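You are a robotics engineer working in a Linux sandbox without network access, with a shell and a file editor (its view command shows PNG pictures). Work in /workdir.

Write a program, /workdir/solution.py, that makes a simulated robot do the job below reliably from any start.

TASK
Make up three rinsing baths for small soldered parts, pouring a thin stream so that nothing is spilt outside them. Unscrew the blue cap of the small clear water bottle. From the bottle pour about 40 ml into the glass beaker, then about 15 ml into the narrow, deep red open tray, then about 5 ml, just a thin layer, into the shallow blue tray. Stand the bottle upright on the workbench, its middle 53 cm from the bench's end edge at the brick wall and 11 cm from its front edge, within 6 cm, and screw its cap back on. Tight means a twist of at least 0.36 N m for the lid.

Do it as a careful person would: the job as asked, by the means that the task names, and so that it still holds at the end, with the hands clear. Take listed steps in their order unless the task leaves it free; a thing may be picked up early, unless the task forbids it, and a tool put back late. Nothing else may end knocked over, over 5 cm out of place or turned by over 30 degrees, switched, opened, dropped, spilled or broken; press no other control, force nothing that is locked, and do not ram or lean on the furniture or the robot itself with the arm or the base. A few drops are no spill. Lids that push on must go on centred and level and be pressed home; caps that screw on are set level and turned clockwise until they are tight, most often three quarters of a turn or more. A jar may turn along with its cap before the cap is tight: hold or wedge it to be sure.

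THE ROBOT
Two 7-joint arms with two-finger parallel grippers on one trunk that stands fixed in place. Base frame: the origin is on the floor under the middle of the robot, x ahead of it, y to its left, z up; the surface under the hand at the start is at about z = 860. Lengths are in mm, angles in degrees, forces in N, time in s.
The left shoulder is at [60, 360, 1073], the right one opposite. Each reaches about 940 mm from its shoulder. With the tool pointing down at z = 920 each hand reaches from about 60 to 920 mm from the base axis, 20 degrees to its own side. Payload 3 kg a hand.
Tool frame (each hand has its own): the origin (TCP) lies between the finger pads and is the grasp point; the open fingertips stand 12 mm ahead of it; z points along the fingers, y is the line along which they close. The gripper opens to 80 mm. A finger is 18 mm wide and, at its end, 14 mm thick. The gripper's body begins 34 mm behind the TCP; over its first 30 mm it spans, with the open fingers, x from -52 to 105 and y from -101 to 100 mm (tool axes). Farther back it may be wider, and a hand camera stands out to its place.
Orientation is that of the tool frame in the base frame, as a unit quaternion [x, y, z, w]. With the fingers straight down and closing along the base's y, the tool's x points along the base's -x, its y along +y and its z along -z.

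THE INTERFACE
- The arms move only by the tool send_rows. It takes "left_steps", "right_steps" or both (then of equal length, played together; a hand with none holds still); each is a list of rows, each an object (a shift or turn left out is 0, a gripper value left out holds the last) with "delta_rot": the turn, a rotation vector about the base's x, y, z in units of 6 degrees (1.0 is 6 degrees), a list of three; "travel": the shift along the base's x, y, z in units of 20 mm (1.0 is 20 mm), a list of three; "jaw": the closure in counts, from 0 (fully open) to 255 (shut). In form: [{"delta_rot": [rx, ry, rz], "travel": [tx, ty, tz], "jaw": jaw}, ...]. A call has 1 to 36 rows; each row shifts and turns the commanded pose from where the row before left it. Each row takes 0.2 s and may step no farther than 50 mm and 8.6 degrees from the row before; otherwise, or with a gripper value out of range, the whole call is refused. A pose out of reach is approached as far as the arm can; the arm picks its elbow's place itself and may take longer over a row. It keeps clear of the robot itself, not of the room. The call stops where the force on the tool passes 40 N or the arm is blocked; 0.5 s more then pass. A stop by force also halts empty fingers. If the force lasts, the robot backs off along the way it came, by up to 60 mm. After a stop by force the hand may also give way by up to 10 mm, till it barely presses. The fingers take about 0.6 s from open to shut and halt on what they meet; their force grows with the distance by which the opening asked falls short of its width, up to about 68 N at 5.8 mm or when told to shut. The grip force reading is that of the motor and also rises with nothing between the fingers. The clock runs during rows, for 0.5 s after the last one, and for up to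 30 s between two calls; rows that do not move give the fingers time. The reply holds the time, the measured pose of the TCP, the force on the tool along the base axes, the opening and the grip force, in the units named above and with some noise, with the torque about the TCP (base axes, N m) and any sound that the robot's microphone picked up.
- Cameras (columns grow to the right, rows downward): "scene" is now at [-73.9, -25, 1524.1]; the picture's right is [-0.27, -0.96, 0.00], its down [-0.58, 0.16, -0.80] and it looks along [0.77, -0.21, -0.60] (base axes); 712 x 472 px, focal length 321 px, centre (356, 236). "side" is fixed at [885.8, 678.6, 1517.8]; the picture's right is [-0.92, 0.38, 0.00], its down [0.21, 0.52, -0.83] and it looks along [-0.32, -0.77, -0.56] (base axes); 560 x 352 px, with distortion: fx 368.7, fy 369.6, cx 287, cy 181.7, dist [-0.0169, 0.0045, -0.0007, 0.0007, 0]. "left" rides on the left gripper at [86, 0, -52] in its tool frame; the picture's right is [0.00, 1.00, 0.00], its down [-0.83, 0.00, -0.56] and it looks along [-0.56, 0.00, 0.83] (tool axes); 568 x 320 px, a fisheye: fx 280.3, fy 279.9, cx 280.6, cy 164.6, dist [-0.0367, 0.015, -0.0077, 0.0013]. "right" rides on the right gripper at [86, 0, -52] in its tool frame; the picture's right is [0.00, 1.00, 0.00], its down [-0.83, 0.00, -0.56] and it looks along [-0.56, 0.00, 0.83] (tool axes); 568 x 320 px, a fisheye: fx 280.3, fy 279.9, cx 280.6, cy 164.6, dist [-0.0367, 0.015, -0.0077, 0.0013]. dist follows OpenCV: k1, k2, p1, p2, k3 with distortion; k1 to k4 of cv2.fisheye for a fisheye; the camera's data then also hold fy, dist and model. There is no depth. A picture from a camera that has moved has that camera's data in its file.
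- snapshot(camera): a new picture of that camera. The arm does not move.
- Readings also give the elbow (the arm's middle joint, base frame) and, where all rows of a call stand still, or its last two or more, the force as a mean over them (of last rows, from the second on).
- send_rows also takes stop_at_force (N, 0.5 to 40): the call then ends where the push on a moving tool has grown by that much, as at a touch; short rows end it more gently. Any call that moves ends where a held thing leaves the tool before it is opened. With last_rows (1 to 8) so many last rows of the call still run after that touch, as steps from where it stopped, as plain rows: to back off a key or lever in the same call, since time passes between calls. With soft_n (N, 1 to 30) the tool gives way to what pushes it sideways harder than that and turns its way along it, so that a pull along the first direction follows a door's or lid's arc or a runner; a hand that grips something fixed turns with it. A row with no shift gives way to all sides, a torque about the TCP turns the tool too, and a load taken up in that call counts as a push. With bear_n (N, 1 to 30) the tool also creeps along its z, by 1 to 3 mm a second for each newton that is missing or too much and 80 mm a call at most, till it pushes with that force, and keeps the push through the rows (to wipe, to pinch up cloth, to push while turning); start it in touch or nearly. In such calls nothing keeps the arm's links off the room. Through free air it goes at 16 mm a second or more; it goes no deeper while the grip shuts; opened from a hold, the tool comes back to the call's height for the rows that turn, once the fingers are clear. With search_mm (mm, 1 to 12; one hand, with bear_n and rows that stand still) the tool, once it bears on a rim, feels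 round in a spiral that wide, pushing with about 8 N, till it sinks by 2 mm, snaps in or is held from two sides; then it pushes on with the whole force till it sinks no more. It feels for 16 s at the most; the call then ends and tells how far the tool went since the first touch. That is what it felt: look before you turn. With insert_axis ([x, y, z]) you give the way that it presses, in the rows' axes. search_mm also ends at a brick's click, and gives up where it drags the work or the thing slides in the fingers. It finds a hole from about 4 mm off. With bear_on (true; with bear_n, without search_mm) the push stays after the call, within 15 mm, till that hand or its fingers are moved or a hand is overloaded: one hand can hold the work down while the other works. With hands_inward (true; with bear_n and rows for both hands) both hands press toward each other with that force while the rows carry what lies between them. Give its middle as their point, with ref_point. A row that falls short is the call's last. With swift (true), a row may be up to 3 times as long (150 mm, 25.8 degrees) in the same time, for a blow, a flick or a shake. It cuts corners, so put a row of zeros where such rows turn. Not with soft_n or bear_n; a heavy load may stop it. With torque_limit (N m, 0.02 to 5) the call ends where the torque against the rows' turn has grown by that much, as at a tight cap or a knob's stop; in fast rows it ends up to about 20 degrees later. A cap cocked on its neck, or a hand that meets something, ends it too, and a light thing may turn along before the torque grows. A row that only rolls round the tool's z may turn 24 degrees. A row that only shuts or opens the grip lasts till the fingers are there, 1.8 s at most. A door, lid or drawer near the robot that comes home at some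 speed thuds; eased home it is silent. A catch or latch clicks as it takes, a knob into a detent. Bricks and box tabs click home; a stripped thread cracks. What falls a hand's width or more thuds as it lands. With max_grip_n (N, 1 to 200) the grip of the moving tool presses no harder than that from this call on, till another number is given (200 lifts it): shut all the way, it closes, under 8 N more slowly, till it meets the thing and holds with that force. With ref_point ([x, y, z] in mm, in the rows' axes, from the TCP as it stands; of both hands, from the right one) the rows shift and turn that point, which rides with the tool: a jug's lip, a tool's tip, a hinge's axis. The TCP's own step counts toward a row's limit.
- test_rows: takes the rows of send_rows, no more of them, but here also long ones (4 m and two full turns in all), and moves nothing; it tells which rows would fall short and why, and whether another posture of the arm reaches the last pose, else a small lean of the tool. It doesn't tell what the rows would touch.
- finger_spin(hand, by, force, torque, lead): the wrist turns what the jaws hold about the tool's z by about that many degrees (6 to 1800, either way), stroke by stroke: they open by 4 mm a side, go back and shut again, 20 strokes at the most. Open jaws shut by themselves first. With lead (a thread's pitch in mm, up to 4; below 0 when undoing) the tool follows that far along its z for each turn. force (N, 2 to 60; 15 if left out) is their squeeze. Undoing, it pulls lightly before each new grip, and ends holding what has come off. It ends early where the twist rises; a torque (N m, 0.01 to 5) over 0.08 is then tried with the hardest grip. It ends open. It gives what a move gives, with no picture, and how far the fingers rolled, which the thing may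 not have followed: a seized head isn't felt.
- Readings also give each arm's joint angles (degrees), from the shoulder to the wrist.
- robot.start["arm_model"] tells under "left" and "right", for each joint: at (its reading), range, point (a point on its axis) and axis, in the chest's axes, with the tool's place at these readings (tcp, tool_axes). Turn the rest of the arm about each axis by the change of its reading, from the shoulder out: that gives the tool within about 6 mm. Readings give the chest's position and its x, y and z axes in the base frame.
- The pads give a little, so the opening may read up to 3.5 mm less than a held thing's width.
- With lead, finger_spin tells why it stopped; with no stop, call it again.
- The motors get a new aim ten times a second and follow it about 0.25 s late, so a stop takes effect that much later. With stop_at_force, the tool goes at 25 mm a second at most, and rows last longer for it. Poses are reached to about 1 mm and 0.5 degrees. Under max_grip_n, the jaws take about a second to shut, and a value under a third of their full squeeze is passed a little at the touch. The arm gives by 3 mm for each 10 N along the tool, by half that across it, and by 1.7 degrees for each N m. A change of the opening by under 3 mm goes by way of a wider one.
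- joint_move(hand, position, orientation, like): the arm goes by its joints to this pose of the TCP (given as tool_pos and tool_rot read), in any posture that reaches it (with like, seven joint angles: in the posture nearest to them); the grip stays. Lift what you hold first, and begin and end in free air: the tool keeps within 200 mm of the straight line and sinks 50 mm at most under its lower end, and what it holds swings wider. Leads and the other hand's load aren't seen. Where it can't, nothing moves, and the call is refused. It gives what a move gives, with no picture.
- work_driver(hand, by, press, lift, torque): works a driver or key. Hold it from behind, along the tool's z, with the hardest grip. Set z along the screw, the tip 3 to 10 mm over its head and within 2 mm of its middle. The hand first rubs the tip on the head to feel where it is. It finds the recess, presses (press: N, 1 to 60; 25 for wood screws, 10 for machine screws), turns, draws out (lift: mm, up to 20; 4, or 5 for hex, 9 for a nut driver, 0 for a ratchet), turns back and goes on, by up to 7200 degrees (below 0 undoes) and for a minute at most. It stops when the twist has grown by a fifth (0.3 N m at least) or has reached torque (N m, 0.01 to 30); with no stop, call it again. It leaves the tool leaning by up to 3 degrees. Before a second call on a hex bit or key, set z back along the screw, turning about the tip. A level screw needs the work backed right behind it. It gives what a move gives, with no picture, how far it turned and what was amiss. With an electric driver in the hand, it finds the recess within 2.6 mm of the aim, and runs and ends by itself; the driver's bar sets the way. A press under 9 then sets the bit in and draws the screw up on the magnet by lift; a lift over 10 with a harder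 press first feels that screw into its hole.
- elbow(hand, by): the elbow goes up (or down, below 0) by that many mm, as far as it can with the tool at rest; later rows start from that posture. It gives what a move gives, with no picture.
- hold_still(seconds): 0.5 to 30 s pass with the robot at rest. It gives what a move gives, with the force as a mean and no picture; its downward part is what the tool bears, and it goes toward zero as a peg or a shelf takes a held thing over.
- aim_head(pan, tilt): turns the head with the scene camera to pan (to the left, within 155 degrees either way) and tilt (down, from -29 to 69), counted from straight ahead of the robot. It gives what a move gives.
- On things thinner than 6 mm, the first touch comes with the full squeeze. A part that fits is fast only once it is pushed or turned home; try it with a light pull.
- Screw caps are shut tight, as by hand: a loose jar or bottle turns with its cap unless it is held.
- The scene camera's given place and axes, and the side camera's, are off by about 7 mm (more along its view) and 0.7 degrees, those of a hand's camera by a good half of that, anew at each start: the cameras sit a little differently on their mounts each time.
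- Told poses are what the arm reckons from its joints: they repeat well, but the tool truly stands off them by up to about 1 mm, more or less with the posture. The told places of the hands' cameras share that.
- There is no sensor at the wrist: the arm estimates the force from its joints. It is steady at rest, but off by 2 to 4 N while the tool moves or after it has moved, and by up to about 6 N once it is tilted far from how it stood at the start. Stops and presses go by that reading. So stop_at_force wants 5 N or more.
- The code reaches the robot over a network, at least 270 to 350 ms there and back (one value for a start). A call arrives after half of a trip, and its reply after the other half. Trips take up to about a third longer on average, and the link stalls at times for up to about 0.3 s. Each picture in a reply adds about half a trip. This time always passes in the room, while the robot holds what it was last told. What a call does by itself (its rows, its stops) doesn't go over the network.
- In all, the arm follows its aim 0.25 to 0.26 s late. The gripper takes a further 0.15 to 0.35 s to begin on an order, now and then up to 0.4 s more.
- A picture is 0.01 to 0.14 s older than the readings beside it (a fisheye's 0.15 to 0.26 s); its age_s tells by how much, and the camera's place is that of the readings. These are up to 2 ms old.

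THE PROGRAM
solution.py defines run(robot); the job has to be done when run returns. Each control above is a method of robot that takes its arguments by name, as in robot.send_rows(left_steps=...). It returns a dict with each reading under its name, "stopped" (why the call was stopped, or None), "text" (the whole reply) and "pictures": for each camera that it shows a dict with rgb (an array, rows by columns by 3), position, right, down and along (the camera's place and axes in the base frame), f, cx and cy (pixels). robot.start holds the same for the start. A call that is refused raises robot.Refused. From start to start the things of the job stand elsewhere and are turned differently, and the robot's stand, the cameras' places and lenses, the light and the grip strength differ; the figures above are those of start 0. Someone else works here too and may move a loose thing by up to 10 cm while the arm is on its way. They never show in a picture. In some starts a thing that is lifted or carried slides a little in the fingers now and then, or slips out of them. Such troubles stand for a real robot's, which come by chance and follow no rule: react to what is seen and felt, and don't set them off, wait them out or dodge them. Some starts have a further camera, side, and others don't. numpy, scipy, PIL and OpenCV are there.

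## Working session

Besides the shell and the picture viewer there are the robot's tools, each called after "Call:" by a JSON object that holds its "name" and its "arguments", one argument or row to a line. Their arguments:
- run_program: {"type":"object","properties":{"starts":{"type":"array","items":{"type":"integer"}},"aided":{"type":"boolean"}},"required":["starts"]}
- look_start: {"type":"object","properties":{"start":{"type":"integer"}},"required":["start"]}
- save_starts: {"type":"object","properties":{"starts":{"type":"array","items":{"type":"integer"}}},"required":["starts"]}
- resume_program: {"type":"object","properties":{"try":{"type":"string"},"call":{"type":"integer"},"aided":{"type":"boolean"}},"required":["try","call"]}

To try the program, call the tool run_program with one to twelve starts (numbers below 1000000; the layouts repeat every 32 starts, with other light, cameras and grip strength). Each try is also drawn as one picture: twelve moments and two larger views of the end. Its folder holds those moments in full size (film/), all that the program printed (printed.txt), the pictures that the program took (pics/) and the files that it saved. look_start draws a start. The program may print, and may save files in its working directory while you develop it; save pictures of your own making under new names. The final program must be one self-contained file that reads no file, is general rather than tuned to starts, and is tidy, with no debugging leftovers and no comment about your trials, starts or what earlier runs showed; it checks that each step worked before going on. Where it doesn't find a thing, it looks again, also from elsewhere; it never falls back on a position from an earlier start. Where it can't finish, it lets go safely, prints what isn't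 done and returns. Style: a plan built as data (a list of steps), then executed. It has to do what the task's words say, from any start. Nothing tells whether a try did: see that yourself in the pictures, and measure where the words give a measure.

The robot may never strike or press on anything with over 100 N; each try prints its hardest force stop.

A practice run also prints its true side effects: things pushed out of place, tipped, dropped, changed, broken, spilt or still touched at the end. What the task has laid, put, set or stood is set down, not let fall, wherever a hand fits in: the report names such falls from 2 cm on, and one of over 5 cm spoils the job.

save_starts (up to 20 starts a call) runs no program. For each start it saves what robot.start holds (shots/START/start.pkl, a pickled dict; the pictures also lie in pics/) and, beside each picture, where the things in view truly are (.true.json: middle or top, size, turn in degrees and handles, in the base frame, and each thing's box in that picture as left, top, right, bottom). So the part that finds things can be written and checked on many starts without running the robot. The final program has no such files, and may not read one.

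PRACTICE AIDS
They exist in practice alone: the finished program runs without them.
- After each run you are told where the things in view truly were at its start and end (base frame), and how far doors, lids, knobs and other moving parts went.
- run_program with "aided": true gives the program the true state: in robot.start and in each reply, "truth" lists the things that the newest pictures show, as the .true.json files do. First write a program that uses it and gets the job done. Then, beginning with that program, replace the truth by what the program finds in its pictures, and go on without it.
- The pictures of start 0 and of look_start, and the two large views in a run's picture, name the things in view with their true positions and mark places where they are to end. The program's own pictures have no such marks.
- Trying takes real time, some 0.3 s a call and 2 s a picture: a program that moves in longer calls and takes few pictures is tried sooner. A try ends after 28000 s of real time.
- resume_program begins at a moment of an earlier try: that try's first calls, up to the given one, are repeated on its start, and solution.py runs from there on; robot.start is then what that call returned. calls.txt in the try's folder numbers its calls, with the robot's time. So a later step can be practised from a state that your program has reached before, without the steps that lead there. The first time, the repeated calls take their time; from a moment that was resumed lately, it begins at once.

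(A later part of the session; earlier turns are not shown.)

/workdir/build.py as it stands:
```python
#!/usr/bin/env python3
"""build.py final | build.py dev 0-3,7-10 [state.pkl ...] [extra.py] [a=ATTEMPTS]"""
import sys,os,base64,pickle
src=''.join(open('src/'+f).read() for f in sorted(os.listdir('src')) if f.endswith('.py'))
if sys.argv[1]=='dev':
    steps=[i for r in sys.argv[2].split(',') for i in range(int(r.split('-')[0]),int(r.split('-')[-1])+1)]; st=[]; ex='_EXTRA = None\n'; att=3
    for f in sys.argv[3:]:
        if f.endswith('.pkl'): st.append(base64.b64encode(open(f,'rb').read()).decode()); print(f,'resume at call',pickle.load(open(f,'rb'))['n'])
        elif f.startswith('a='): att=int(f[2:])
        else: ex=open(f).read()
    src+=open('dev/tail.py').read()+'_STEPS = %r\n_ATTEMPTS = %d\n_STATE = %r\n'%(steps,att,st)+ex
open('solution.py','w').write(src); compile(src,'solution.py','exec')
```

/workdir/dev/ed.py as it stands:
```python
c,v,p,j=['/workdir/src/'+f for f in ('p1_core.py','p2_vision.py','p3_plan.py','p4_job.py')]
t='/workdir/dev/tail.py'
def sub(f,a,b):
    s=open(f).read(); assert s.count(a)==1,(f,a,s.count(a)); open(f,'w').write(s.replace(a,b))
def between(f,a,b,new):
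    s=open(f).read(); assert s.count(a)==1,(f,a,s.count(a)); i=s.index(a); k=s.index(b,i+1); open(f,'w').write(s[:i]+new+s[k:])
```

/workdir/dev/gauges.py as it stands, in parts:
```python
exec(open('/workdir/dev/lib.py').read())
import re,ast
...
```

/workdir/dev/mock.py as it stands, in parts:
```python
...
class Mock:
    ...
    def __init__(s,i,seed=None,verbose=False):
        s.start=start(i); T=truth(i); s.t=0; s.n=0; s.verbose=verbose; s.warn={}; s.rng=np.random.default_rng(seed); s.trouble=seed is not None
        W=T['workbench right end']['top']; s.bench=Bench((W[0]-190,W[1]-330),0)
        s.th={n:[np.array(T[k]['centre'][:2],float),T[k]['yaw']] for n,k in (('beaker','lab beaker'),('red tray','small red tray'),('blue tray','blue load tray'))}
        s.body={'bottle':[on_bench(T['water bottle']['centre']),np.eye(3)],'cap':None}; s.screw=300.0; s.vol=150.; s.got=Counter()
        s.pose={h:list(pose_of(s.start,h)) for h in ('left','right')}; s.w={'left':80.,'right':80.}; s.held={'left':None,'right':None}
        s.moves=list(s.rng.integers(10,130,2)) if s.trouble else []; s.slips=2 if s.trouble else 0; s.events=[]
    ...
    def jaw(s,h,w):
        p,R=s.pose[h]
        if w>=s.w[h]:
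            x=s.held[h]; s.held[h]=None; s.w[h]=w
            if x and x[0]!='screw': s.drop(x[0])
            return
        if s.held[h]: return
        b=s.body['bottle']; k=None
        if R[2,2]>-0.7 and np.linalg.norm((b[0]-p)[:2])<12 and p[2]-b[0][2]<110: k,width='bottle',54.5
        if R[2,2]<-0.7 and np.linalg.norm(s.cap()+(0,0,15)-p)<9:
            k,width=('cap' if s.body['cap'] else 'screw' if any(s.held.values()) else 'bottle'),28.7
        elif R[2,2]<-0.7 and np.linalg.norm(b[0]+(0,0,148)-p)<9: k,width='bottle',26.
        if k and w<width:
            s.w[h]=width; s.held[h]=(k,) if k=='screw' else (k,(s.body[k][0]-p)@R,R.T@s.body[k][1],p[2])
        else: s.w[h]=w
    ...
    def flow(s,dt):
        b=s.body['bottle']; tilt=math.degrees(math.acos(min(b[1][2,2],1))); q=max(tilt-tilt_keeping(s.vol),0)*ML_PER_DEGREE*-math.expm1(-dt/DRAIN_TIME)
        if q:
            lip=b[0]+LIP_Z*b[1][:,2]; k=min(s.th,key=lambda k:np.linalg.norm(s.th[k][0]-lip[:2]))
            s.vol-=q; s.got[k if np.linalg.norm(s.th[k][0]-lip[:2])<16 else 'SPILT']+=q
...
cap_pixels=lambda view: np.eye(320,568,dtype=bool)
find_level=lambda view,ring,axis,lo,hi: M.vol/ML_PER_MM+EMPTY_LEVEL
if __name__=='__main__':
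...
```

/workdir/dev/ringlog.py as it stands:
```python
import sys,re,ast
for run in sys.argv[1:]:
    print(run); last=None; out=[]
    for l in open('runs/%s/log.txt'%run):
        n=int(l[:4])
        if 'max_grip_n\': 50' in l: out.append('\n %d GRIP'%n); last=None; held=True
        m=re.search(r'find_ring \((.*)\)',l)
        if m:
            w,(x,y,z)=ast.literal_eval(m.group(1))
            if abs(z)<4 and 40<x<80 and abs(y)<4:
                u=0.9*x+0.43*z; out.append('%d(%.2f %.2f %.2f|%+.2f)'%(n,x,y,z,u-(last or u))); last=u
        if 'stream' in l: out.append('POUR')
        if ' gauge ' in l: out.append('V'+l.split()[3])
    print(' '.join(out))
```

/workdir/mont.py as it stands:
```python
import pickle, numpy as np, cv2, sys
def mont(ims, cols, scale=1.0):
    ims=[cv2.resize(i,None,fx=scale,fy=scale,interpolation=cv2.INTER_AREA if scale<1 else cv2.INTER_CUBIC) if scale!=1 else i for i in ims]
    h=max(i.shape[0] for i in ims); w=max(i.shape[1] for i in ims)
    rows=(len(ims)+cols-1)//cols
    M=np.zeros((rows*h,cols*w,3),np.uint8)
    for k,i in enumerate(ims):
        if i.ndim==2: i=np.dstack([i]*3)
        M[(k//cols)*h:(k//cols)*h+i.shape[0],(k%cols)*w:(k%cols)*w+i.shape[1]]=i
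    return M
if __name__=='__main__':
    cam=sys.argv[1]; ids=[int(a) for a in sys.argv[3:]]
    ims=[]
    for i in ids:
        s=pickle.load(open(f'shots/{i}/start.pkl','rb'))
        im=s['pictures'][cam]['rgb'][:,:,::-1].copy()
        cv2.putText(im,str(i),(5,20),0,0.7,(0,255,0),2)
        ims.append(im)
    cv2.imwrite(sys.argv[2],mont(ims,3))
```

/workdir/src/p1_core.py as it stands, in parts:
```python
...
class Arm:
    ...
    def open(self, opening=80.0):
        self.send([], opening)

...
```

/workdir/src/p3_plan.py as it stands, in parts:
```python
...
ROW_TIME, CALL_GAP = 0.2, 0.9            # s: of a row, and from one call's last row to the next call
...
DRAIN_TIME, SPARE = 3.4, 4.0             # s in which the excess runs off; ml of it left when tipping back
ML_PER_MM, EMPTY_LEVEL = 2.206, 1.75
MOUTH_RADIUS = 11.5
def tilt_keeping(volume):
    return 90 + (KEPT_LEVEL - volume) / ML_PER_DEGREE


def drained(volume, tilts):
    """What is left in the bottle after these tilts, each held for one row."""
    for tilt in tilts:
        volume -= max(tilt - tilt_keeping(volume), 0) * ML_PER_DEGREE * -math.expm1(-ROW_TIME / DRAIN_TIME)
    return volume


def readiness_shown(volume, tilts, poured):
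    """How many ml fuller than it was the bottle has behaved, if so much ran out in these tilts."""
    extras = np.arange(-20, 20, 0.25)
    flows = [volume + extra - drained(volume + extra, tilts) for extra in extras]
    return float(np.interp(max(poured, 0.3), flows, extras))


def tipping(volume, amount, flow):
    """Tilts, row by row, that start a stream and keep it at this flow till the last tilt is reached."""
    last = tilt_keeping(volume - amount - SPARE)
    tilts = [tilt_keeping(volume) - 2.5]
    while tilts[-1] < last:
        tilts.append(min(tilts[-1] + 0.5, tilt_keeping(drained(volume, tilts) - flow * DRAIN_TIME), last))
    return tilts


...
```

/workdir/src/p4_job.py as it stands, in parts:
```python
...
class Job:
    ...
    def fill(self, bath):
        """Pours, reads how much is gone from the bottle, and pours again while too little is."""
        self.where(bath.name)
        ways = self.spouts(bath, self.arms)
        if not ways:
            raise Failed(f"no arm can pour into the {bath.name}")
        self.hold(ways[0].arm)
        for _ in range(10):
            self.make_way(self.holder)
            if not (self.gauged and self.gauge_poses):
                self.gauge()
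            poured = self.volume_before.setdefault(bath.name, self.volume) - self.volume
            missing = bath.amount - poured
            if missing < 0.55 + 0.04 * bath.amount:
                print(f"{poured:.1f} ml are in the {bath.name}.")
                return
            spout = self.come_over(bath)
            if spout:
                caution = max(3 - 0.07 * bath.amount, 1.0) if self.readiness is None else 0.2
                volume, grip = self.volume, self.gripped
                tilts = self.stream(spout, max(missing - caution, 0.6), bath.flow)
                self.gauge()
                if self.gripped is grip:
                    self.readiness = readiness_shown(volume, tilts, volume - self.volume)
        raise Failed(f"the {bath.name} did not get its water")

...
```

```bash
cd /workdir && cat > /tmp/e.py <<'EOF'
exec(open('/workdir/dev/ed.py').read())
between(p,'def readiness_shown(','def tipping(','''def readiness_shown(volume, tilts, poured, expected):
    """How many ml fuller than it was the bottle has behaved, if so much ran out in these tilts."""
    expected, doubt = (0.0, 4.0) if expected is None else (expected, 1.3)
    extras = expected + np.arange(-15, 15, 0.2)
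    flows = np.array([volume + extra - drained(volume + extra, tilts) for extra in extras])
    return float(extras[np.hypot((flows - poured) / GAUGE_DOUBT, (extras - expected) / doubt).argmin()])


''')
sub(p,'ML_PER_MM, EMPTY_LEVEL = 2.206, 1.75','ML_PER_MM, EMPTY_LEVEL, GAUGE_DOUBT = 2.206, 1.75, 0.5')
sub(j,'readiness_shown(volume, tilts, volume - self.volume)','readiness_shown(volume, tilts, volume - self.volume, self.readiness)')
m='/workdir/dev/mock.py'
sub(m,"q=max(tilt-tilt_keeping(s.vol),0)","q=max(tilt-tilt_keeping(s.vol+s.delta),0)")
sub(m,"s.vol=150.;","s.vol=150.; s.delta=0.;")
sub(m,"k,width='bottle',54.5","k,width='bottle',54.5; s.delta=s.rng.normal(0,2.5)")
sub(m,"M.vol/ML_PER_MM+EMPTY_LEVEL","(M.vol+M.rng.normal(0,0.35))/ML_PER_MM+EMPTY_LEVEL")
EOF
python3 /tmp/e.py && (python3 dev/mock.py 0-15 > /tmp/m1.txt & python3 dev/mock.py 16-31 > /tmp/m2.txt; wait; cat /tmp/m1.txt /tmp/m2.txt)
```

```text
0 159 calls 353s cpu 4 {'beaker': 41.5, 'red tray': 14.1, 'blue tray': 4.9} goal 21 screw 300   ['Done.']
1 167 calls 368s cpu 4 {'beaker': 38.0, 'red tray': 14.6, 'blue tray': 4.9} goal 19 screw 300   ['Done.']
2 179 calls 393s cpu 4 {'beaker': 44.4, 'red tray': 15.7, 'blue tray': 6.5} goal 34 screw 300   ['Done.']
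3 149 calls 331s cpu 3 {'beaker': 40.4, 'red tray': 15.3, 'blue tray': 5.0} goal 0 screw 300   ['Done.']
4 161 calls 361s cpu 3 {'beaker': 40.8, 'red tray': 14.3, 'blue tray': 4.9} goal 0 screw 300   ['Done.']
5 144 calls 328s cpu 3 {'beaker': 40.2, 'red tray': 14.7, 'blue tray': 5.0} goal 0 screw 300   ['Done.']
6 167 calls 372s cpu 4 {'beaker': 40.5, 'red tray': 17.1, 'blue tray': 5.1} goal 19 screw 300   ['Done.']
7 126 calls 283s cpu 3 {'beaker': 41.6, 'red tray': 14.8, 'blue tray': 4.9} goal 0 screw 300   ['Done.']
8 138 calls 311s cpu 3 {'beaker': 40.1, 'red tray': 14.7, 'blue tray': 6.4} goal 0 screw 300   ['Done.']
9 161 calls 360s cpu 3 {'beaker': 40.1, 'red tray': 14.6, 'blue tray': 5.0} goal 0 screw 300   ['Done.']
10 191 calls 427s cpu 4 {'beaker': 39.3, 'red tray': 15.2, 'blue tray': 6.4} goal 0 screw 300   ['Done.']
11 167 calls 367s cpu 3 {'beaker': 40.0, 'red tray': 16.0, 'blue tray': 4.9} goal 0 screw 300   ['Done.']
12 212 calls 456s cpu 4 {'beaker': 44.2, 'red tray': 15.6, 'blue tray': 5.6} goal 19 screw 300   ['Done.']
13 179 calls 396s cpu 3 {'beaker': 39.1, 'red tray': 15.8, 'blue tray': 6.4} goal 0 screw 300   ['Done.']
14 179 calls 395s cpu 4 {'beaker': 40.2, 'red tray': 14.6, 'blue tray': 4.8} goal 9 screw 300   ['Done.']
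15 167 calls 370s cpu 4 {'beaker': 40.7, 'red tray': 15.2, 'blue tray': 5.0} goal 19 screw 300   ['Done.']
16 167 calls 376s cpu 4 {'beaker': 39.9, 'red tray': 16.3, 'blue tray': 5.1} goal 0 screw 300   ['Done.']
17 144 calls 321s cpu 3 {'beaker': 42.2, 'red tray': 16.3, 'blue tray': 4.8} goal 0 screw 300   ['Done.']
18 146 calls 328s cpu 3 {'beaker': 39.8, 'red tray': 14.6, 'blue tray': 4.9} goal 13 screw 300   ['Done.']
19 134 calls 300s cpu 3 {'beaker': 38.8, 'red tray': 14.8, 'blue tray': 4.9} goal 0 screw 300   ['Done.']
20 161 calls 363s cpu 3 {'beaker': 39.8, 'red tray': 14.9, 'blue tray': 4.9} goal 0 screw 300   ['Done.']
21 179 calls 396s cpu 4 {'beaker': 38.7, 'red tray': 14.7, 'blue tray': 6.1} goal 0 screw 300   ['Done.']
22 161 calls 359s cpu 3 {'beaker': 40.0, 'red tray': 14.9, 'blue tray': 4.9} goal 0 screw 300   ['Done.']
23 179 calls 399s cpu 3 {'beaker': 40.0, 'red tray': 14.7, 'blue tray': 5.0} goal 0 screw 300   ['Done.']
24 173 calls 387s cpu 4 {'beaker': 40.1, 'red tray': 14.5, 'blue tray': 4.9} goal 0 screw 300   ['Done.']
25 200 calls 425s cpu 4 {'beaker': 37.7, 'red tray': 13.6, 'blue tray': 5.8} goal 0 screw 300   ['Done.']
26 132 calls 293s cpu 3 {'beaker': 42.2, 'red tray': 14.7, 'blue tray': 5.0} goal 0 screw 300   ['Done.']
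27 167 calls 369s cpu 3 {'beaker': 40.4, 'red tray': 15.3, 'blue tray': 4.9} goal 0 screw 300   ['Done.']
28 161 calls 360s cpu 3 {'beaker': 40.6, 'red tray': 15.3, 'blue tray': 4.8} goal 0 screw 300   ['Done.']
29 132 calls 293s cpu 2 {'beaker': 43.1, 'red tray': 14.9, 'blue tray': 4.9} goal 33 screw 300   ['Done.']
30 132 calls 295s cpu 3 {'beaker': 40.9, 'red tray': 14.7, 'blue tray': 5.0} goal 18 screw 300   ['Done.']
31 167 calls 370s cpu 4 {'beaker': 39.5, 'red tray': 16.0, 'blue tray': 4.9} goal 19 screw 300   ['Done.']
```

```bash
cd /workdir && cat > dev/t17.py <<'EOF'
exec(open('/workdir/dev/lib.py').read())
def sim(amount,flow,delta=0,volume=95):
    tilts=tipping(volume,amount,flow); last=tilts[:36][-1]
    past=tilts[:36]+[last]*round(CALL_GAP/ROW_TIME); ahead=(tilts[36:]+[tilts[-1]]*28)[:28]
    left=[drained(volume,past+ahead[:n]) for n in range(29)]; count=int(np.argmin(np.abs(np.subtract(left,volume-amount))))
    return count,len(tilts),volume+delta-drained(volume+delta,past+ahead[:count]+[(past+ahead[:count])[-1]-1])
for a,f in ((0.6,2),(1,2),(1.5,2),(2,2),(2.5,2),(4.8,2),(1,3),(2,3),(13,3),(14.8,3),(2,4.5),(3,4.5),(39,4.5)):
    print(a,f,sim(a,f)[:2],[round(sim(a,f,d)[2],1) for d in (-6,-3,0,3,6)])
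EOF
python3 dev/t17.py
```

```text
0.6 2 (0, 8) [0.0, 0.5, 1.4, 2.4, 3.4]
1 2 (0, 8) [0.0, 0.6, 1.5, 2.5, 3.5]
1.5 2 (0, 8) [0.0, 0.7, 1.6, 2.6, 3.7]
2 2 (1, 8) [0.0, 0.9, 2.0, 3.1, 4.3]
2.5 2 (3, 8) [0.2, 1.4, 2.6, 3.9, 5.3]
4.8 2 (4, 13) [1.4, 3.1, 4.9, 6.7, 8.6]
1 3 (0, 8) [0.0, 0.6, 1.5, 2.5, 3.5]
2 3 (1, 8) [0.0, 0.9, 2.0, 3.1, 4.3]
13 3 (10, 20) [8.1, 10.5, 12.9, 15.4, 17.8]
14.8 3 (10, 23) [9.7, 12.2, 14.7, 17.2, 19.8]
2 4.5 (1, 8) [0.0, 0.9, 2.0, 3.1, 4.3]
3 4.5 (4, 8) [0.4, 1.7, 3.0, 4.5, 5.9]
39 4.5 (23, 41) [33.3, 36.2, 39.0, 41.9, 44.9]
```

```bash
cd /workdir && cat > /tmp/e.py <<'EOF'
exec(open('/workdir/dev/ed.py').read())
sub(j,'if missing < 0.55 + 0.04 * bath.amount:','if missing < 0.8 + 0.035 * bath.amount:')
EOF
python3 /tmp/e.py && python3 dev/mock.py 0,5,12,19 3 && python3 build.py dev 0-10 a=5
```

```text
0 231 calls 497s cpu 5 {'beaker': 39.8, 'red tray': 14.7, 'blue tray': 6.3} goal 0 screw 300 ['15 moved blue tray', '91 moved blue tray', '96 lost bottle', '126 lost bottle'] {'left hits bottle': (0, 96)} ['Could not pour 15 ml into the red tray: the bottle is not between the fingers.', 'Could not pour 15 ml into the red tray: the bottle is not between the fingers.', 'Done.']
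5 188 calls 391s cpu 3 {'beaker': 39.5, 'red tray': 14.7, 'blue tray': 6.1} goal 0 screw 300 ['46 slid bottle', '50 moved cap', '91 slid bottle', '95 moved cap']  ['Done.']
12 250 calls 512s cpu 4 {'beaker': 41.2, 'red tray': 13.2, 'blue tray': 3.8} goal 19 screw 300 ['11 moved bottle', '76 moved bottle', '100 lost bottle', '133 slid bottle'] {'left hits bottle': (0, 100)} ['Could not pour 15 ml into the red tray: the bottle is not between the fingers.', 'Done.']
19 170 calls 371s cpu 4 {'beaker': 38.1, 'red tray': 14.6, 'blue tray': 3.6} goal 0 screw 300 ['42 moved blue tray', '72 lost bottle', '91 lost bottle', '119 moved blue tray'] {'right hits bottle': (0, 72)} ['Could not pour 15 ml into the red tray: the bottle is not between the fingers.', 'Could not pour 15 ml into the red tray: the bottle is not between the fingers.', 'Done.']
```

Call:
{"name": "run_program", "arguments": {
  "starts": [96,115,101,108]
}}

```text
start 96: the program ran to its end; ended at 519 s after 246 calls; force stops 0; side effects: none; picture: runs/025_start96/film.png
truly, at the start (base frame, mm): water bottle middle [768.0, 103.0, 934.0], turned -18.0 degrees; lab beaker middle [701.0, -206.0, 907.0], turned 143.0 degrees; small red tray middle [762.0, 224.0, 870.0], turned 35.0 degrees; blue load tray middle [682.0, 181.0, 864.0], turned -62.0 degrees; workbench right end top [780.0, -120.0, 860.0], turned -90.0 degrees; vice jaw middle [545.0, -320.0, 930.0], slid to 0.0 (shut 0.0, open 80.0); vice screw bar middle [470.0, -320.0, 906.0], turned to 0.0 degrees (shut 0.0, open 200.0); lid middle [768.0, 103.0, 1003.0], turned -18.0 degrees; parts scale tare button middle [879.0, -215.0, 879.0], slid to -0.0 (shut 0.0, open 2.0)
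truly, at the end (base frame, mm): water bottle middle [680.0, 74.0, 934.0], turned -5.0 degrees; lab beaker middle [701.0, -206.0, 907.0], turned 143.0 degrees; small red tray middle [762.0, 224.0, 870.0], turned 35.0 degrees; blue load tray middle [682.0, 181.0, 864.0], turned -62.0 degrees; workbench right end top [780.0, -120.0, 860.0], turned -90.0 degrees; vice jaw middle [545.0, -320.0, 930.0], slid to 0.0 (shut 0.0, open 80.0); vice screw bar middle [470.0, -320.0, 906.0], turned to 0.0 degrees (shut 0.0, open 200.0)
truly, parts that move: vice jaw slides from 0 (shut) to 80 (open) mm: 0 at the start, 0 to 0 on the way, 0 at the end; vice screw bar turns from 0 (shut) to 200 (open) degrees: 0 at the start, 0 to 0 on the way, 0 at the end; parts scale tare button slides from 0 (shut) to 2 (open) mm: -0 at the start, -0 to -0 on the way, -0 at the end; crane boom turns from 0 (shut) to 360 (open) degrees: -0 at the start, -0 to -0 on the way, -0 at the end; test button slides from 0 (shut) to 3 (open) mm: -0 at the start, -0 to -0 on the way, -0 at the end; hook down button slides from 0 (shut) to 3 (open) mm: -0 at the start, -0 to -0 on the way, -0 at the end; crane hook turns from -100 (shut) to 100 (open) degrees: -0 at the start, -0 to -0 on the way, -0 at the end; hoist line slides from -44 (shut) to 69 (open) mm: 0 at the start, 0 to 0 on the way, 0 at the end
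19|40   fetch (array([659.47410291,  84.90892169]),)
59|121   gauge 148.8 shift [-0.03, 0.02, -0.2]
68|150   stream from 148.8 want 39.0 lean -0.06 ready None err 0.14 [36, 27]
71|156   gauge 113.9 shift [-0.1, 0.08, 0.03]
80|180   stream from 113.9 want 4.9 lean -0.06 ready -4.4 err -0.27 [9, 25]
83|185   gauge 105.9 shift [0.23, 0.22, 0.63]
43.0 ml are in the beaker.
105|227   gauge 105.9 shift [0.02, 0.06, -0.28]
114|256   stream from 105.9 want 13.1 lean -0.04 ready None err -0.23 [20, 28]
117|261   gauge 90.1 shift [0.06, 0.1, -0.21]
15.8 ml are in the red tray.
Could not pour 5 ml into the blue tray: the left arm was stopped on its way: it fell short.
149|317   gauge 90.1 shift [-0.1, -0.04, 0.83]
160|340   stream from 90.1 want 2.4 lean -0.27 ready None err 0.26 [8, 8]
163|344   gauge 88.9 shift [0.18, 0.1, -0.2]
174|369   stream from 88.9 want 3.6 lean -0.27 ready -3.6 err -0.31 [10, 24]
194|398   regrip ()
198|404   gauge 82.2 shift [-0.02, -0.01, -0.1]
7.9 ml are in the blue tray.
Done.
0:0/0s 1:9/15s 2:31/60s 3:46/97s 4:55/114s 5:83/185s 6:117/261s 6:135/296s 7:198/404s 8:217/442s 9:227/463s 10:241/507s end 246/518s real 1521s

start 115: the program ran to its end; ended at 515 s after 222 calls; force stops 0; side effects: none; picture: runs/025_start115/film.png
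truly, at the start (base frame, mm): water bottle middle [679.0, -237.0, 934.0], turned 126.0 degrees; lab beaker middle [754.0, -397.0, 907.0], turned 150.0 degrees; small red tray middle [686.0, 194.0, 870.0], turned 65.0 degrees; blue load tray middle [678.0, -129.0, 864.0], turned 84.0 degrees; workbench right end top [780.0, -220.0, 860.0], turned -90.0 degrees; lid middle [679.0, -237.0, 1003.0], turned 126.0 degrees; vice jaw middle [545.0, -420.0, 930.0], slid to 0.0 (shut 0.0, open 80.0); vice screw bar middle [470.0, -420.0, 906.0], turned to 0.0 degrees (shut 0.0, open 200.0)
truly, at the end (base frame, mm): water bottle middle [699.0, -18.0, 934.0], turned 106.0 degrees; lab beaker middle [754.0, -397.0, 907.0], turned 150.0 degrees; small red tray middle [686.0, 194.0, 870.0], turned 65.0 degrees; blue load tray middle [678.0, -129.0, 864.0], turned 84.0 degrees; workbench right end top [780.0, -220.0, 860.0], turned -90.0 degrees; vice jaw middle [545.0, -420.0, 930.0], slid to 0.0 (shut 0.0, open 80.0); vice screw bar middle [470.0, -420.0, 906.0], turned to 0.0 degrees (shut 0.0, open 200.0)
truly, parts that move: vice jaw slides from 0 (shut) to 80 (open) mm: 0 at the start, 0 to 0 on the way, 0 at the end; vice screw bar turns from 0 (shut) to 200 (open) degrees: 0 at the start, 0 to 0 on the way, 0 at the end; crane boom turns from 0 (shut) to 360 (open) degrees: -0 at the start, -0 to -0 on the way, -0 at the end; parts scale tare button slides from 0 (shut) to 2 (open) mm: -0 at the start, -0 to -0 on the way, -0 at the end; test button slides from 0 (shut) to 3 (open) mm: -0 at the start, -0 to -0 on the way, -0 at the end; hook down button slides from 0 (shut) to 3 (open) mm: -0 at the start, -0 to -0 on the way, -0 at the end; hook up button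 slides from 0 (shut) to 3 (open) mm: -0 at the start, -0 to -0 on the way, -0 at the end; speed dial turns from -60 (shut) to 60 (open) degrees: -0 at the start, -0 to -0 on the way, -0 at the end
17|38   fetch (array([658.58625223, -18.06648098]),)
55|121   gauge 149.7 shift [-0.02, 0.01, -0.22]
64|154   stream from 149.7 want 39.0 lean -0.16 ready None err -0.43 [36, 36]
67|160   gauge 113.2 shift [-0.04, 0.03, -0.37]
82|192   stream from 113.2 want 3.3 lean -0.16 ready -0.0 err 0.12 [8, 11]
85|198   gauge 111.7 shift [0.09, 0.02, -0.28]
38.0 ml are in the beaker.
94|228   stream from 111.7 want 14.8 lean -0.16 ready -2.4 err -0.30 [23, 35]
97|233   gauge 94.7 shift [0.07, 0.04, -0.11]
17.0 ml are in the red tray.
108|260   stream from 94.7 want 4.8 lean -0.16 ready -0.4 err 0.14 [13, 9]
111|265   gauge 90.7 shift [-0.01, 0.03, 0.01]
122|290   stream from 90.7 want 0.8 lean -0.16 ready -1.4 err 0.02 [8, 8]
125|295   gauge 88.8 shift [-0.07, 0.03, 0.19]
5.9 ml are in the blue tray.
143|330   search ('bottle',)
152|350   search ('bottle',)
160|368   search ('bottle',)
170|389   search ('bottle',)
178|407   search ('bottle',)
Could not stand the bottle at its place: the bottle could not be taken.
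Done.
0:0/0s 1:9/17s 2:27/57s 3:42/95s 4:51/114s 5:85/198s 6:97/233s 7:125/295s 7:183/417s 8:193/435s 9:203/457s 10:217/503s end 222/514s real 1475s

start 101: the program ran to its end; ended at 584 s after 275 calls; force stops 0; side effects: none; picture: runs/025_start101/film.png
truly, at the start (base frame, mm): water bottle middle [638.0, -187.0, 934.0], turned 164.0 degrees; lab beaker middle [662.0, -454.0, 907.0], turned -135.0 degrees; small red tray middle [739.0, 176.0, 870.0], turned -44.0 degrees; blue load tray middle [737.0, -77.0, 864.0], turned -55.0 degrees; workbench right end top [730.0, -220.0, 860.0], turned -90.0 degrees; lid middle [638.0, -187.0, 1003.0], turned 164.0 degrees; vice jaw middle [495.0, -420.0, 930.0], slid to 0.0 (shut 0.0, open 80.0); vice screw bar middle [420.0, -420.0, 906.0], turned to 0.0 degrees (shut 0.0, open 200.0)
truly, at the end (base frame, mm): water bottle middle [649.0, -17.0, 934.0], turned 163.0 degrees; lab beaker middle [662.0, -454.0, 907.0], turned -135.0 degrees; small red tray middle [739.0, 176.0, 870.0], turned -44.0 degrees; blue load tray middle [737.0, -77.0, 864.0], turned -55.0 degrees; workbench right end top [730.0, -220.0, 860.0], turned -90.0 degrees; vice jaw middle [495.0, -420.0, 930.0], slid to 0.0 (shut 0.0, open 80.0); vice screw bar middle [420.0, -420.0, 906.0], turned to 0.0 degrees (shut 0.0, open 200.0)
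truly, parts that move: vice jaw slides from 0 (shut) to 80 (open) mm: 0 at the start, 0 to 0 on the way, 0 at the end; vice screw bar turns from 0 (shut) to 200 (open) degrees: 0 at the start, 0 to 0 on the way, 0 at the end; crane boom turns from 0 (shut) to 360 (open) degrees: -0 at the start, -0 to -0 on the way, -0 at the end; parts scale tare button slides from 0 (shut) to 2 (open) mm: -0 at the start, -0 to -0 on the way, -0 at the end; test button slides from 0 (shut) to 3 (open) mm: -0 at the start, -0 to -0 on the way, -0 at the end; hook down button slides from 0 (shut) to 3 (open) mm: -0 at the start, -0 to -0 on the way, -0 at the end; crane hook turns from -100 (shut) to 100 (open) degrees: -0 at the start, -0 to -0 on the way, -0 at the end; hoist line slides from -44 (shut) to 69 (open) mm: 0 at the start, 0 to 0 on the way, 0 at the end
67|124   gauge 151.5 shift [-0.01, -0.0, 0.03]
76|156   stream from 151.5 want 39.0 lean 0.17 ready None err 0.03 [36, 30]
79|162   gauge 120.0 shift [-0.15, -0.3, -0.23]
88|188   stream from 120.0 want 8.3 lean 0.17 ready -7.8 err -0.14 [9, 25]
108|219   regrip ()
112|225   gauge 108.6 shift [-0.02, 0.02, -0.1]
42.8 ml are in the beaker.
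123|256   stream from 108.6 want 13.1 lean 0.33 ready None err -0.08 [20, 21]
126|261   gauge 99.2 shift [-0.03, -0.01, 0.13]
137|288   stream from 99.2 want 5.3 lean 0.33 ready -4.2 err 0.07 [9, 15]
140|293   gauge 91.9 shift [-0.0, -0.03, 0.29]
16.7 ml are in the red tray.
163|345   stream from 91.9 want 4.8 lean 0.33 ready -2.0 err -0.37 [13, 31]
166|350   gauge 90.8 shift [-0.09, -0.02, 0.54]
Could not pour 5 ml into the blue tray: the right arm was stopped on its way: it fell short.
200|408   gauge 90.8 shift [-0.04, 0.02, 0.27]
209|431   stream from 90.8 want 1.2 lean 0.12 ready None err -0.16 [8, 9]
212|436   gauge 90.9 shift [0.03, -0.02, 0.45]
223|461   stream from 90.9 want 3.8 lean 0.12 ready -3.6 err -0.19 [10, 17]
226|465   gauge 87.8 shift [0.11, -0.04, 0.4]
4.1 ml are in the blue tray.
Done.
0:0/0s 1:9/15s 2:39/63s 3:54/100s 4:63/117s 5:112/225s 6:140/293s 6:186/385s 7:226/465s 8:244/500s 9:256/529s 10:270/571s end 275/583s real 1745s

start 108: the program ran to its end; ended at 506 s after 249 calls; force stops 0; side effects: none; picture: runs/025_start108/film.png
truly, at the start (base frame, mm): water bottle middle [819.0, 68.0, 934.0], turned -127.0 degrees; lab beaker middle [779.0, -183.0, 907.0], turned 21.0 degrees; small red tray middle [793.0, 290.0, 870.0], turned 8.0 degrees; blue load tray middle [855.0, -68.0, 864.0], turned -94.0 degrees; workbench right end top [830.0, -170.0, 860.0], turned -90.0 degrees; vice jaw middle [594.0, -370.0, 930.0], slid to 0.0 (shut 0.0, open 80.0); vice screw bar middle [520.0, -370.0, 906.0], turned to 0.0 degrees (shut 0.0, open 200.0); lid middle [819.0, 68.0, 1003.0], turned -127.0 degrees
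truly, at the end (base frame, mm): water bottle middle [731.0, 35.0, 934.0], turned -136.0 degrees; lab beaker middle [779.0, -183.0, 907.0], turned 21.0 degrees; small red tray middle [793.0, 290.0, 870.0], turned 8.0 degrees; blue load tray middle [855.0, -68.0, 864.0], turned -94.0 degrees; workbench right end top [830.0, -170.0, 860.0], turned -90.0 degrees; vice screw bar middle [520.0, -370.0, 906.0], turned to 0.0 degrees (shut 0.0, open 200.0); vice jaw middle [594.0, -370.0, 930.0], slid to 0.0 (shut 0.0, open 80.0)
truly, parts that move: vice jaw slides from 0 (shut) to 80 (open) mm: 0 at the start, 0 to 0 on the way, 0 at the end; vice screw bar turns from 0 (shut) to 200 (open) degrees: 0 at the start, 0 to 0 on the way, 0 at the end; crane boom turns from 0 (shut) to 360 (open) degrees: -0 at the start, -0 to -0 on the way, -0 at the end; parts scale tare button slides from 0 (shut) to 2 (open) mm: -0 at the start, -0 to -0 on the way, -0 at the end; test button slides from 0 (shut) to 3 (open) mm: -0 at the start, -0 to -0 on the way, -0 at the end; hook down button slides from 0 (shut) to 3 (open) mm: -0 at the start, -0 to -0 on the way, -0 at the end; hook up button slides from 0 (shut) to 3 (open) mm: -0 at the start, -0 to -0 on the way, -0 at the end; speed dial turns from -60 (shut) to 60 (open) degrees: -0 at the start, -0 to -0 on the way, -0 at the end
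Could not take hold of the bottle: the right arm was stopped on its way: stopped in row 6 (right hand): the held thing left the tool; the commanded pose is now the measured one.
75|144   gauge 148.5 shift [-0.01, 0.01, -0.05]
84|175   stream from 148.5 want 39.0 lean -0.03 ready None err -0.36 [36, 36]
87|180   gauge 109.3 shift [-0.02, 0.21, -0.18]
39.1 ml are in the beaker.
126|246   regrip ()
130|252   gauge 109.3 shift [0.04, -0.14, 0.0]
139|279   stream from 109.3 want 13.1 lean 0.04 ready None err -0.17 [20, 25]
142|283   gauge 92.7 shift [-0.03, -0.18, 0.16]
16.6 ml are in the red tray.
164|325   gauge 92.7 shift [-0.16, 0.07, -0.81]
175|356   stream from 92.7 want 2.4 lean 0.10 ready None err -0.44 [8, 36]
196|388   regrip ()
200|394   gauge 85.8 shift [-0.0, 0.05, -0.47]
6.9 ml are in the blue tray.
Done.
0:0/0s 1:13/21s 1:30/56s 2:47/83s 3:62/120s 4:71/137s 5:87/180s 6:142/283s 7:200/394s 8:217/421s 9:230/452s 10:244/494s end 249/506s real 1419s
```

```bash
cd /workdir && python3 dev/pours.py 025_start96 025_start115 025_start101 025_start108; python3 dev/ringlog.py 025_start96 025_start115 025_start101 025_start108; grep -n -B6 -A2 'fell short\|short' runs/025_start96/log.txt | cut -c1-230 | tail -60
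```

```text
025_start96 68 r v 148.8 got 34.9 reck 39.0 lean -0.06 err 0.14 err0 0.23 gap 0.80 top 88.2 delta -4.4 (cmd -3.2) 
025_start96 80 r v 113.9 got 8.0 reck 4.9 lean -0.06 err -0.27 err0 -0.36 gap 0.80 top 88.8 delta -0.3 (cmd -2.6) 
025_start96 114 l v 105.9 got 15.8 reck 13.0 lean -0.04 err -0.23 err0 -0.21 gap 0.90 top 90.2 delta 3.0 (cmd 1.0) 
025_start96 160 l v 90.1 got 1.2 reck 2.3 lean -0.27 err 0.26 err0 0.29 gap 0.80 top 91.0 delta -4.3 (cmd -2.0) 
025_start96 174 l v 88.9 got 6.7 reck 3.6 lean -0.27 err -0.31 err0 -0.15 gap 0.90 top 91.7 delta 0.4 (cmd -2.4) REGRIP
025_start115 64 r v 149.7 got 36.5 reck 39.0 lean -0.16 err -0.43 err0 -0.02 gap 0.80 top 88.2 delta 0.1 (cmd -3.6) 
025_start115 82 r v 113.2 got 1.5 reck 3.3 lean -0.16 err 0.12 err0 -0.06 gap 0.90 top 88.3 delta -4.6 (cmd -3.6) 
025_start115 94 r v 111.7 got 17.0 reck 14.8 lean -0.16 err -0.30 err0 0.22 gap 0.90 top 90.1 delta -0.2 (cmd -2.8) 
025_start115 108 r v 94.7 got 4.0 reck 4.8 lean -0.16 err 0.14 err0 0.20 gap 0.90 top 90.7 delta -2.1 (cmd -0.9) 
025_start115 122 r v 90.7 got 1.9 reck 0.8 lean -0.16 err 0.02 err0 0.09 gap 1.00 top 90.8 delta -0.7 (cmd -0.5) 
025_start101 76 r v 151.5 got 31.5 reck 39.0 lean 0.17 err 0.03 err0 -0.31 gap 0.90 top 87.7 delta -8.0 (cmd -7.7) 
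025_start101 88 r v 120.0 got 11.4 reck 8.3 lean 0.17 err -0.14 err0 0.12 gap 0.80 top 88.7 delta -3.7 (cmd -4.9) REGRIP
025_start101 123 r v 108.6 got 9.4 reck 13.0 lean 0.33 err -0.08 err0 -0.13 gap 0.80 top 89.5 delta -4.3 (cmd -5.0) 
025_start101 137 r v 99.2 got 7.3 reck 5.3 lean 0.33 err 0.07 err0 0.09 gap 0.80 top 90.2 delta -1.1 (cmd -0.5) 
025_start101 163 r v 91.9 got 1.1 reck 4.8 lean 0.33 err -0.37 err0 -0.29 gap 0.80 top 90.7 delta -6.2 (cmd -9.4) 
025_start101 209 l v 90.8 got -0.1 reck 1.2 lean 0.12 err -0.16 err0 -0.01 gap 0.80 top 90.4 delta -3.7 (cmd -5.1) 
025_start101 223 l v 90.9 got 3.1 reck 3.8 lean 0.12 err -0.19 err0 0.11 gap 0.80 top 91.1 delta -4.7 (cmd -6.3) 
025_start108 84 r v 148.5 got 39.2 reck 39.0 lean -0.03 err -0.36 err0 -0.10 gap 0.90 top 88.2 delta 2.2 (cmd -1.0) 
025_start108 139 l v 109.3 got 16.6 reck 13.0 lean 0.04 err -0.17 err0 -0.06 gap 0.80 top 89.7 delta 4.0 (cmd 2.6) 
025_start108 175 r v 92.7 got 6.9 reck 2.3 lean 0.10 err -0.44 err0 -0.45 gap 0.80 top 90.3 delta 5.4 (cmd 1.6) REGRIP
025_start96

 30 GRIP 31(68.01 0.08 0.38|+0.00) 52(68.10 -0.03 0.49|+0.13) 
 54 GRIP 55(68.02 0.01 0.05|+0.00) 59(68.08 0.03 -0.14|-0.03) V148.8 64(67.70 0.12 0.37|-0.12) POUR 71(67.91 0.10 0.03|+0.04) V113.9 76(67.94 0.11 0.06|+0.04) POUR 83(67.96 0.23 0.72|+0.30) V105.9 85(67.99 0.22 0.66|+0.00) 
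 100 GRIP 101(68.27 -0.45 -0.71|+0.00) 105(68.40 -0.39 -0.96|+0.01) V105.9 110(68.20 -0.38 -0.63|-0.04) POUR 117(68.41 -0.35 -0.88|+0.08) V90.1 122(68.12 -0.37 -0.36|-0.04) 129(68.51 -0.44 -1.02|+0.07) 
 144 GRIP 145(67.43 -0.59 -1.33|+0.00) 149(66.98 -0.63 -0.61|-0.10) V90.1 156(67.32 -0.52 -0.99|+0.14) POUR 163(67.67 -0.49 -1.43|+0.13) V88.9 170(67.45 -0.44 -0.90|+0.03) POUR 177(67.79 -0.37 -1.30|+0.13) 179(67.90 -0.48 -1.47|+0.03) 
 193 GRIP 194(67.80 0.16 -1.00|+0.00) 198(67.83 0.14 -1.10|-0.02) V82.2 200(67.77 0.09 -1.01|-0.02) 
 216 GRIP 217(68.55 0.64 -0.17|+0.00) 241(68.65 0.58 -0.16|+0.09)
025_start115

 26 GRIP 27(67.54 0.39 1.15|+0.00) 48(67.69 0.47 0.22|-0.26) 
 50 GRIP 51(67.70 0.54 -0.14|+0.00) 55(67.77 0.55 -0.35|-0.03) V149.7 60(67.71 0.52 -0.23|-0.00) POUR 67(67.83 0.56 -0.49|-0.00) V113.2 72(67.70 0.54 -0.23|-0.01) 78(67.76 0.55 -0.30|+0.02) POUR 85(67.90 0.55 -0.36|+0.10) V111.7 90(67.79 0.53 -0.16|-0.01) POUR 97(67.81 0.58 -0.21|-0.00) V94.7 104(67.54 0.54 0.24|-0.05) POUR 111(67.68 0.57 -0.13|-0.03) V90.7 118(67.43 0.55 0.32|-0.03) POUR 125(67.55 0.56 0.00|-0.03) V88.8 127(67.50 0.52 0.11|+0.00) 
 192 GRIP 193(68.27 0.23 0.80|+0.00) 217(68.21 0.28 0.77|-0.07)
025_start101

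 19 GRIP 20(68.42 0.44 0.37|+0.00) 23(65.18 -0.08 -2.72|-4.24) 26(63.85 0.30 0.05|-0.01) 
 38 GRIP 39(67.89 0.53 0.45|+0.00) 60(67.69 0.61 0.29|-0.25) 
 62 GRIP 63(67.60 0.57 0.27|+0.00) 67(67.58 0.57 0.30|-0.01) V151.5 72(67.52 0.30 0.02|-0.17) POUR 79(67.56 0.27 -0.00|+0.03) V120.0 84(67.44 0.30 0.28|+0.01) POUR 91(67.71 0.27 1.77|+0.88) 93(67.74 0.33 1.66|-0.02) 
 107 GRIP 108(67.69 0.31 0.56|+0.00) 112(67.71 0.34 0.46|-0.03) V108.6 119(67.53 0.26 0.72|-0.05) POUR 126(67.61 0.31 0.67|+0.05) V99.2 133(67.35 0.14 1.24|+0.01) POUR 140(67.56 0.28 0.82|+0.01) V91.9 147(67.25 0.28 1.26|-0.09) 153(67.23 0.28 1.29|-0.01) 159(67.23 0.26 1.29|+0.00) POUR 166(67.37 0.29 1.01|+0.01) V90.8 180(67.31 0.29 1.07|-0.03) 
 195 GRIP 196(68.10 -0.01 -0.30|+0.00) 200(67.94 0.01 -0.07|-0.05) V90.8 205(67.78 0.01 0.25|-0.01) POUR 212(67.93 -0.03 0.12|+0.08) V90.9 219(67.83 0.01 0.41|+0.03) POUR 226(68.03 -0.05 0.11|+0.05) V87.8 228(67.99 -0.04 0.16|-0.01) 
 243 GRIP 244(68.25 1.07 0.32|+0.00) 270(68.39 0.78 0.52|+0.21)
025_start108

 23 GRIP 24(67.51 0.92 0.13|+0.00) 
 40 GRIP 41(68.12 0.82 1.14|+0.00) 44(68.11 0.79 1.11|-0.02) 47(68.18 0.74 1.04|+0.03) 68(68.23 0.66 1.30|+0.16) 
 70 GRIP 71(67.79 0.44 0.57|+0.00) 75(67.80 0.45 0.52|-0.01) V148.5 80(67.65 0.56 0.76|-0.03) POUR 87(67.86 0.65 0.40|+0.03) V109.3 89(67.73 0.61 0.61|-0.03) 
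 104 GRIP 105(67.87 0.77 -0.94|+0.00) 
 125 GRIP 126(68.07 0.84 -0.02|+0.00) 130(68.10 0.71 -0.00|+0.04) V109.3 135(67.92 0.64 0.23|-0.06) POUR 142(67.96 0.66 0.11|-0.02) V92.7 144(67.95 0.66 0.15|+0.01) 
 159 GRIP 160(67.60 1.11 1.23|+0.00) 164(67.81 1.18 0.43|-0.15) V92.7 171(67.59 1.13 0.87|-0.01) POUR 178(67.60 0.92 2.59|+0.75) 180(67.58 0.88 2.63|-0.00) 
 195 GRIP 196(67.35 1.18 1.09|+0.00) 200(67.55 1.23 0.67|-0.00) V85.8 202(67.50 1.21 0.75|-0.01) 
 216 GRIP 217(67.99 0.99 0.79|+0.00) 244(68.00 0.82 0.96|+0.08)
305- 149  317.3   find_level (np.float64(43.53), np.float64(92.2))
306- 149  317.3   find_thing ('beaker', None)
307- 149  317.3   find_thing ('red tray', None)
308- 149  317.3   find_thing ('blue tray', None)
309- 149  317.3   find_thing ('cap', None)
310- 149  317.3   gauge 90.1 shift [-0.1, -0.04, 0.83]
311: 150  317.3 test_rows  ['left hand would fall short']
312: 151  317.3 test_rows  ['left hand would fall short']
313- 152  317.3 test_rows  
314- 152  317.3   feasible ('left', 6, np.int64(0), 26)
--
334- 163  344.7   find_level (np.float64(42.98), np.float64(91.0))
335- 163  344.7   find_thing ('beaker', None)
336- 163  344.7   find_thing ('red tray', None)
337- 163  344.7   find_thing ('blue tray', None)
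338- 163  344.7   find_thing ('cap', None)
339- 163  344.7   gauge 88.9 shift [0.18, 0.1, -0.2]
340: 164  344.7 test_rows  ['left hand would fall short']
341: 165  344.7 test_rows  ['left hand would fall short']
342- 166  344.7 test_rows  
343- 166  344.7   feasible ('left', 6, np.int64(0), 26)
```

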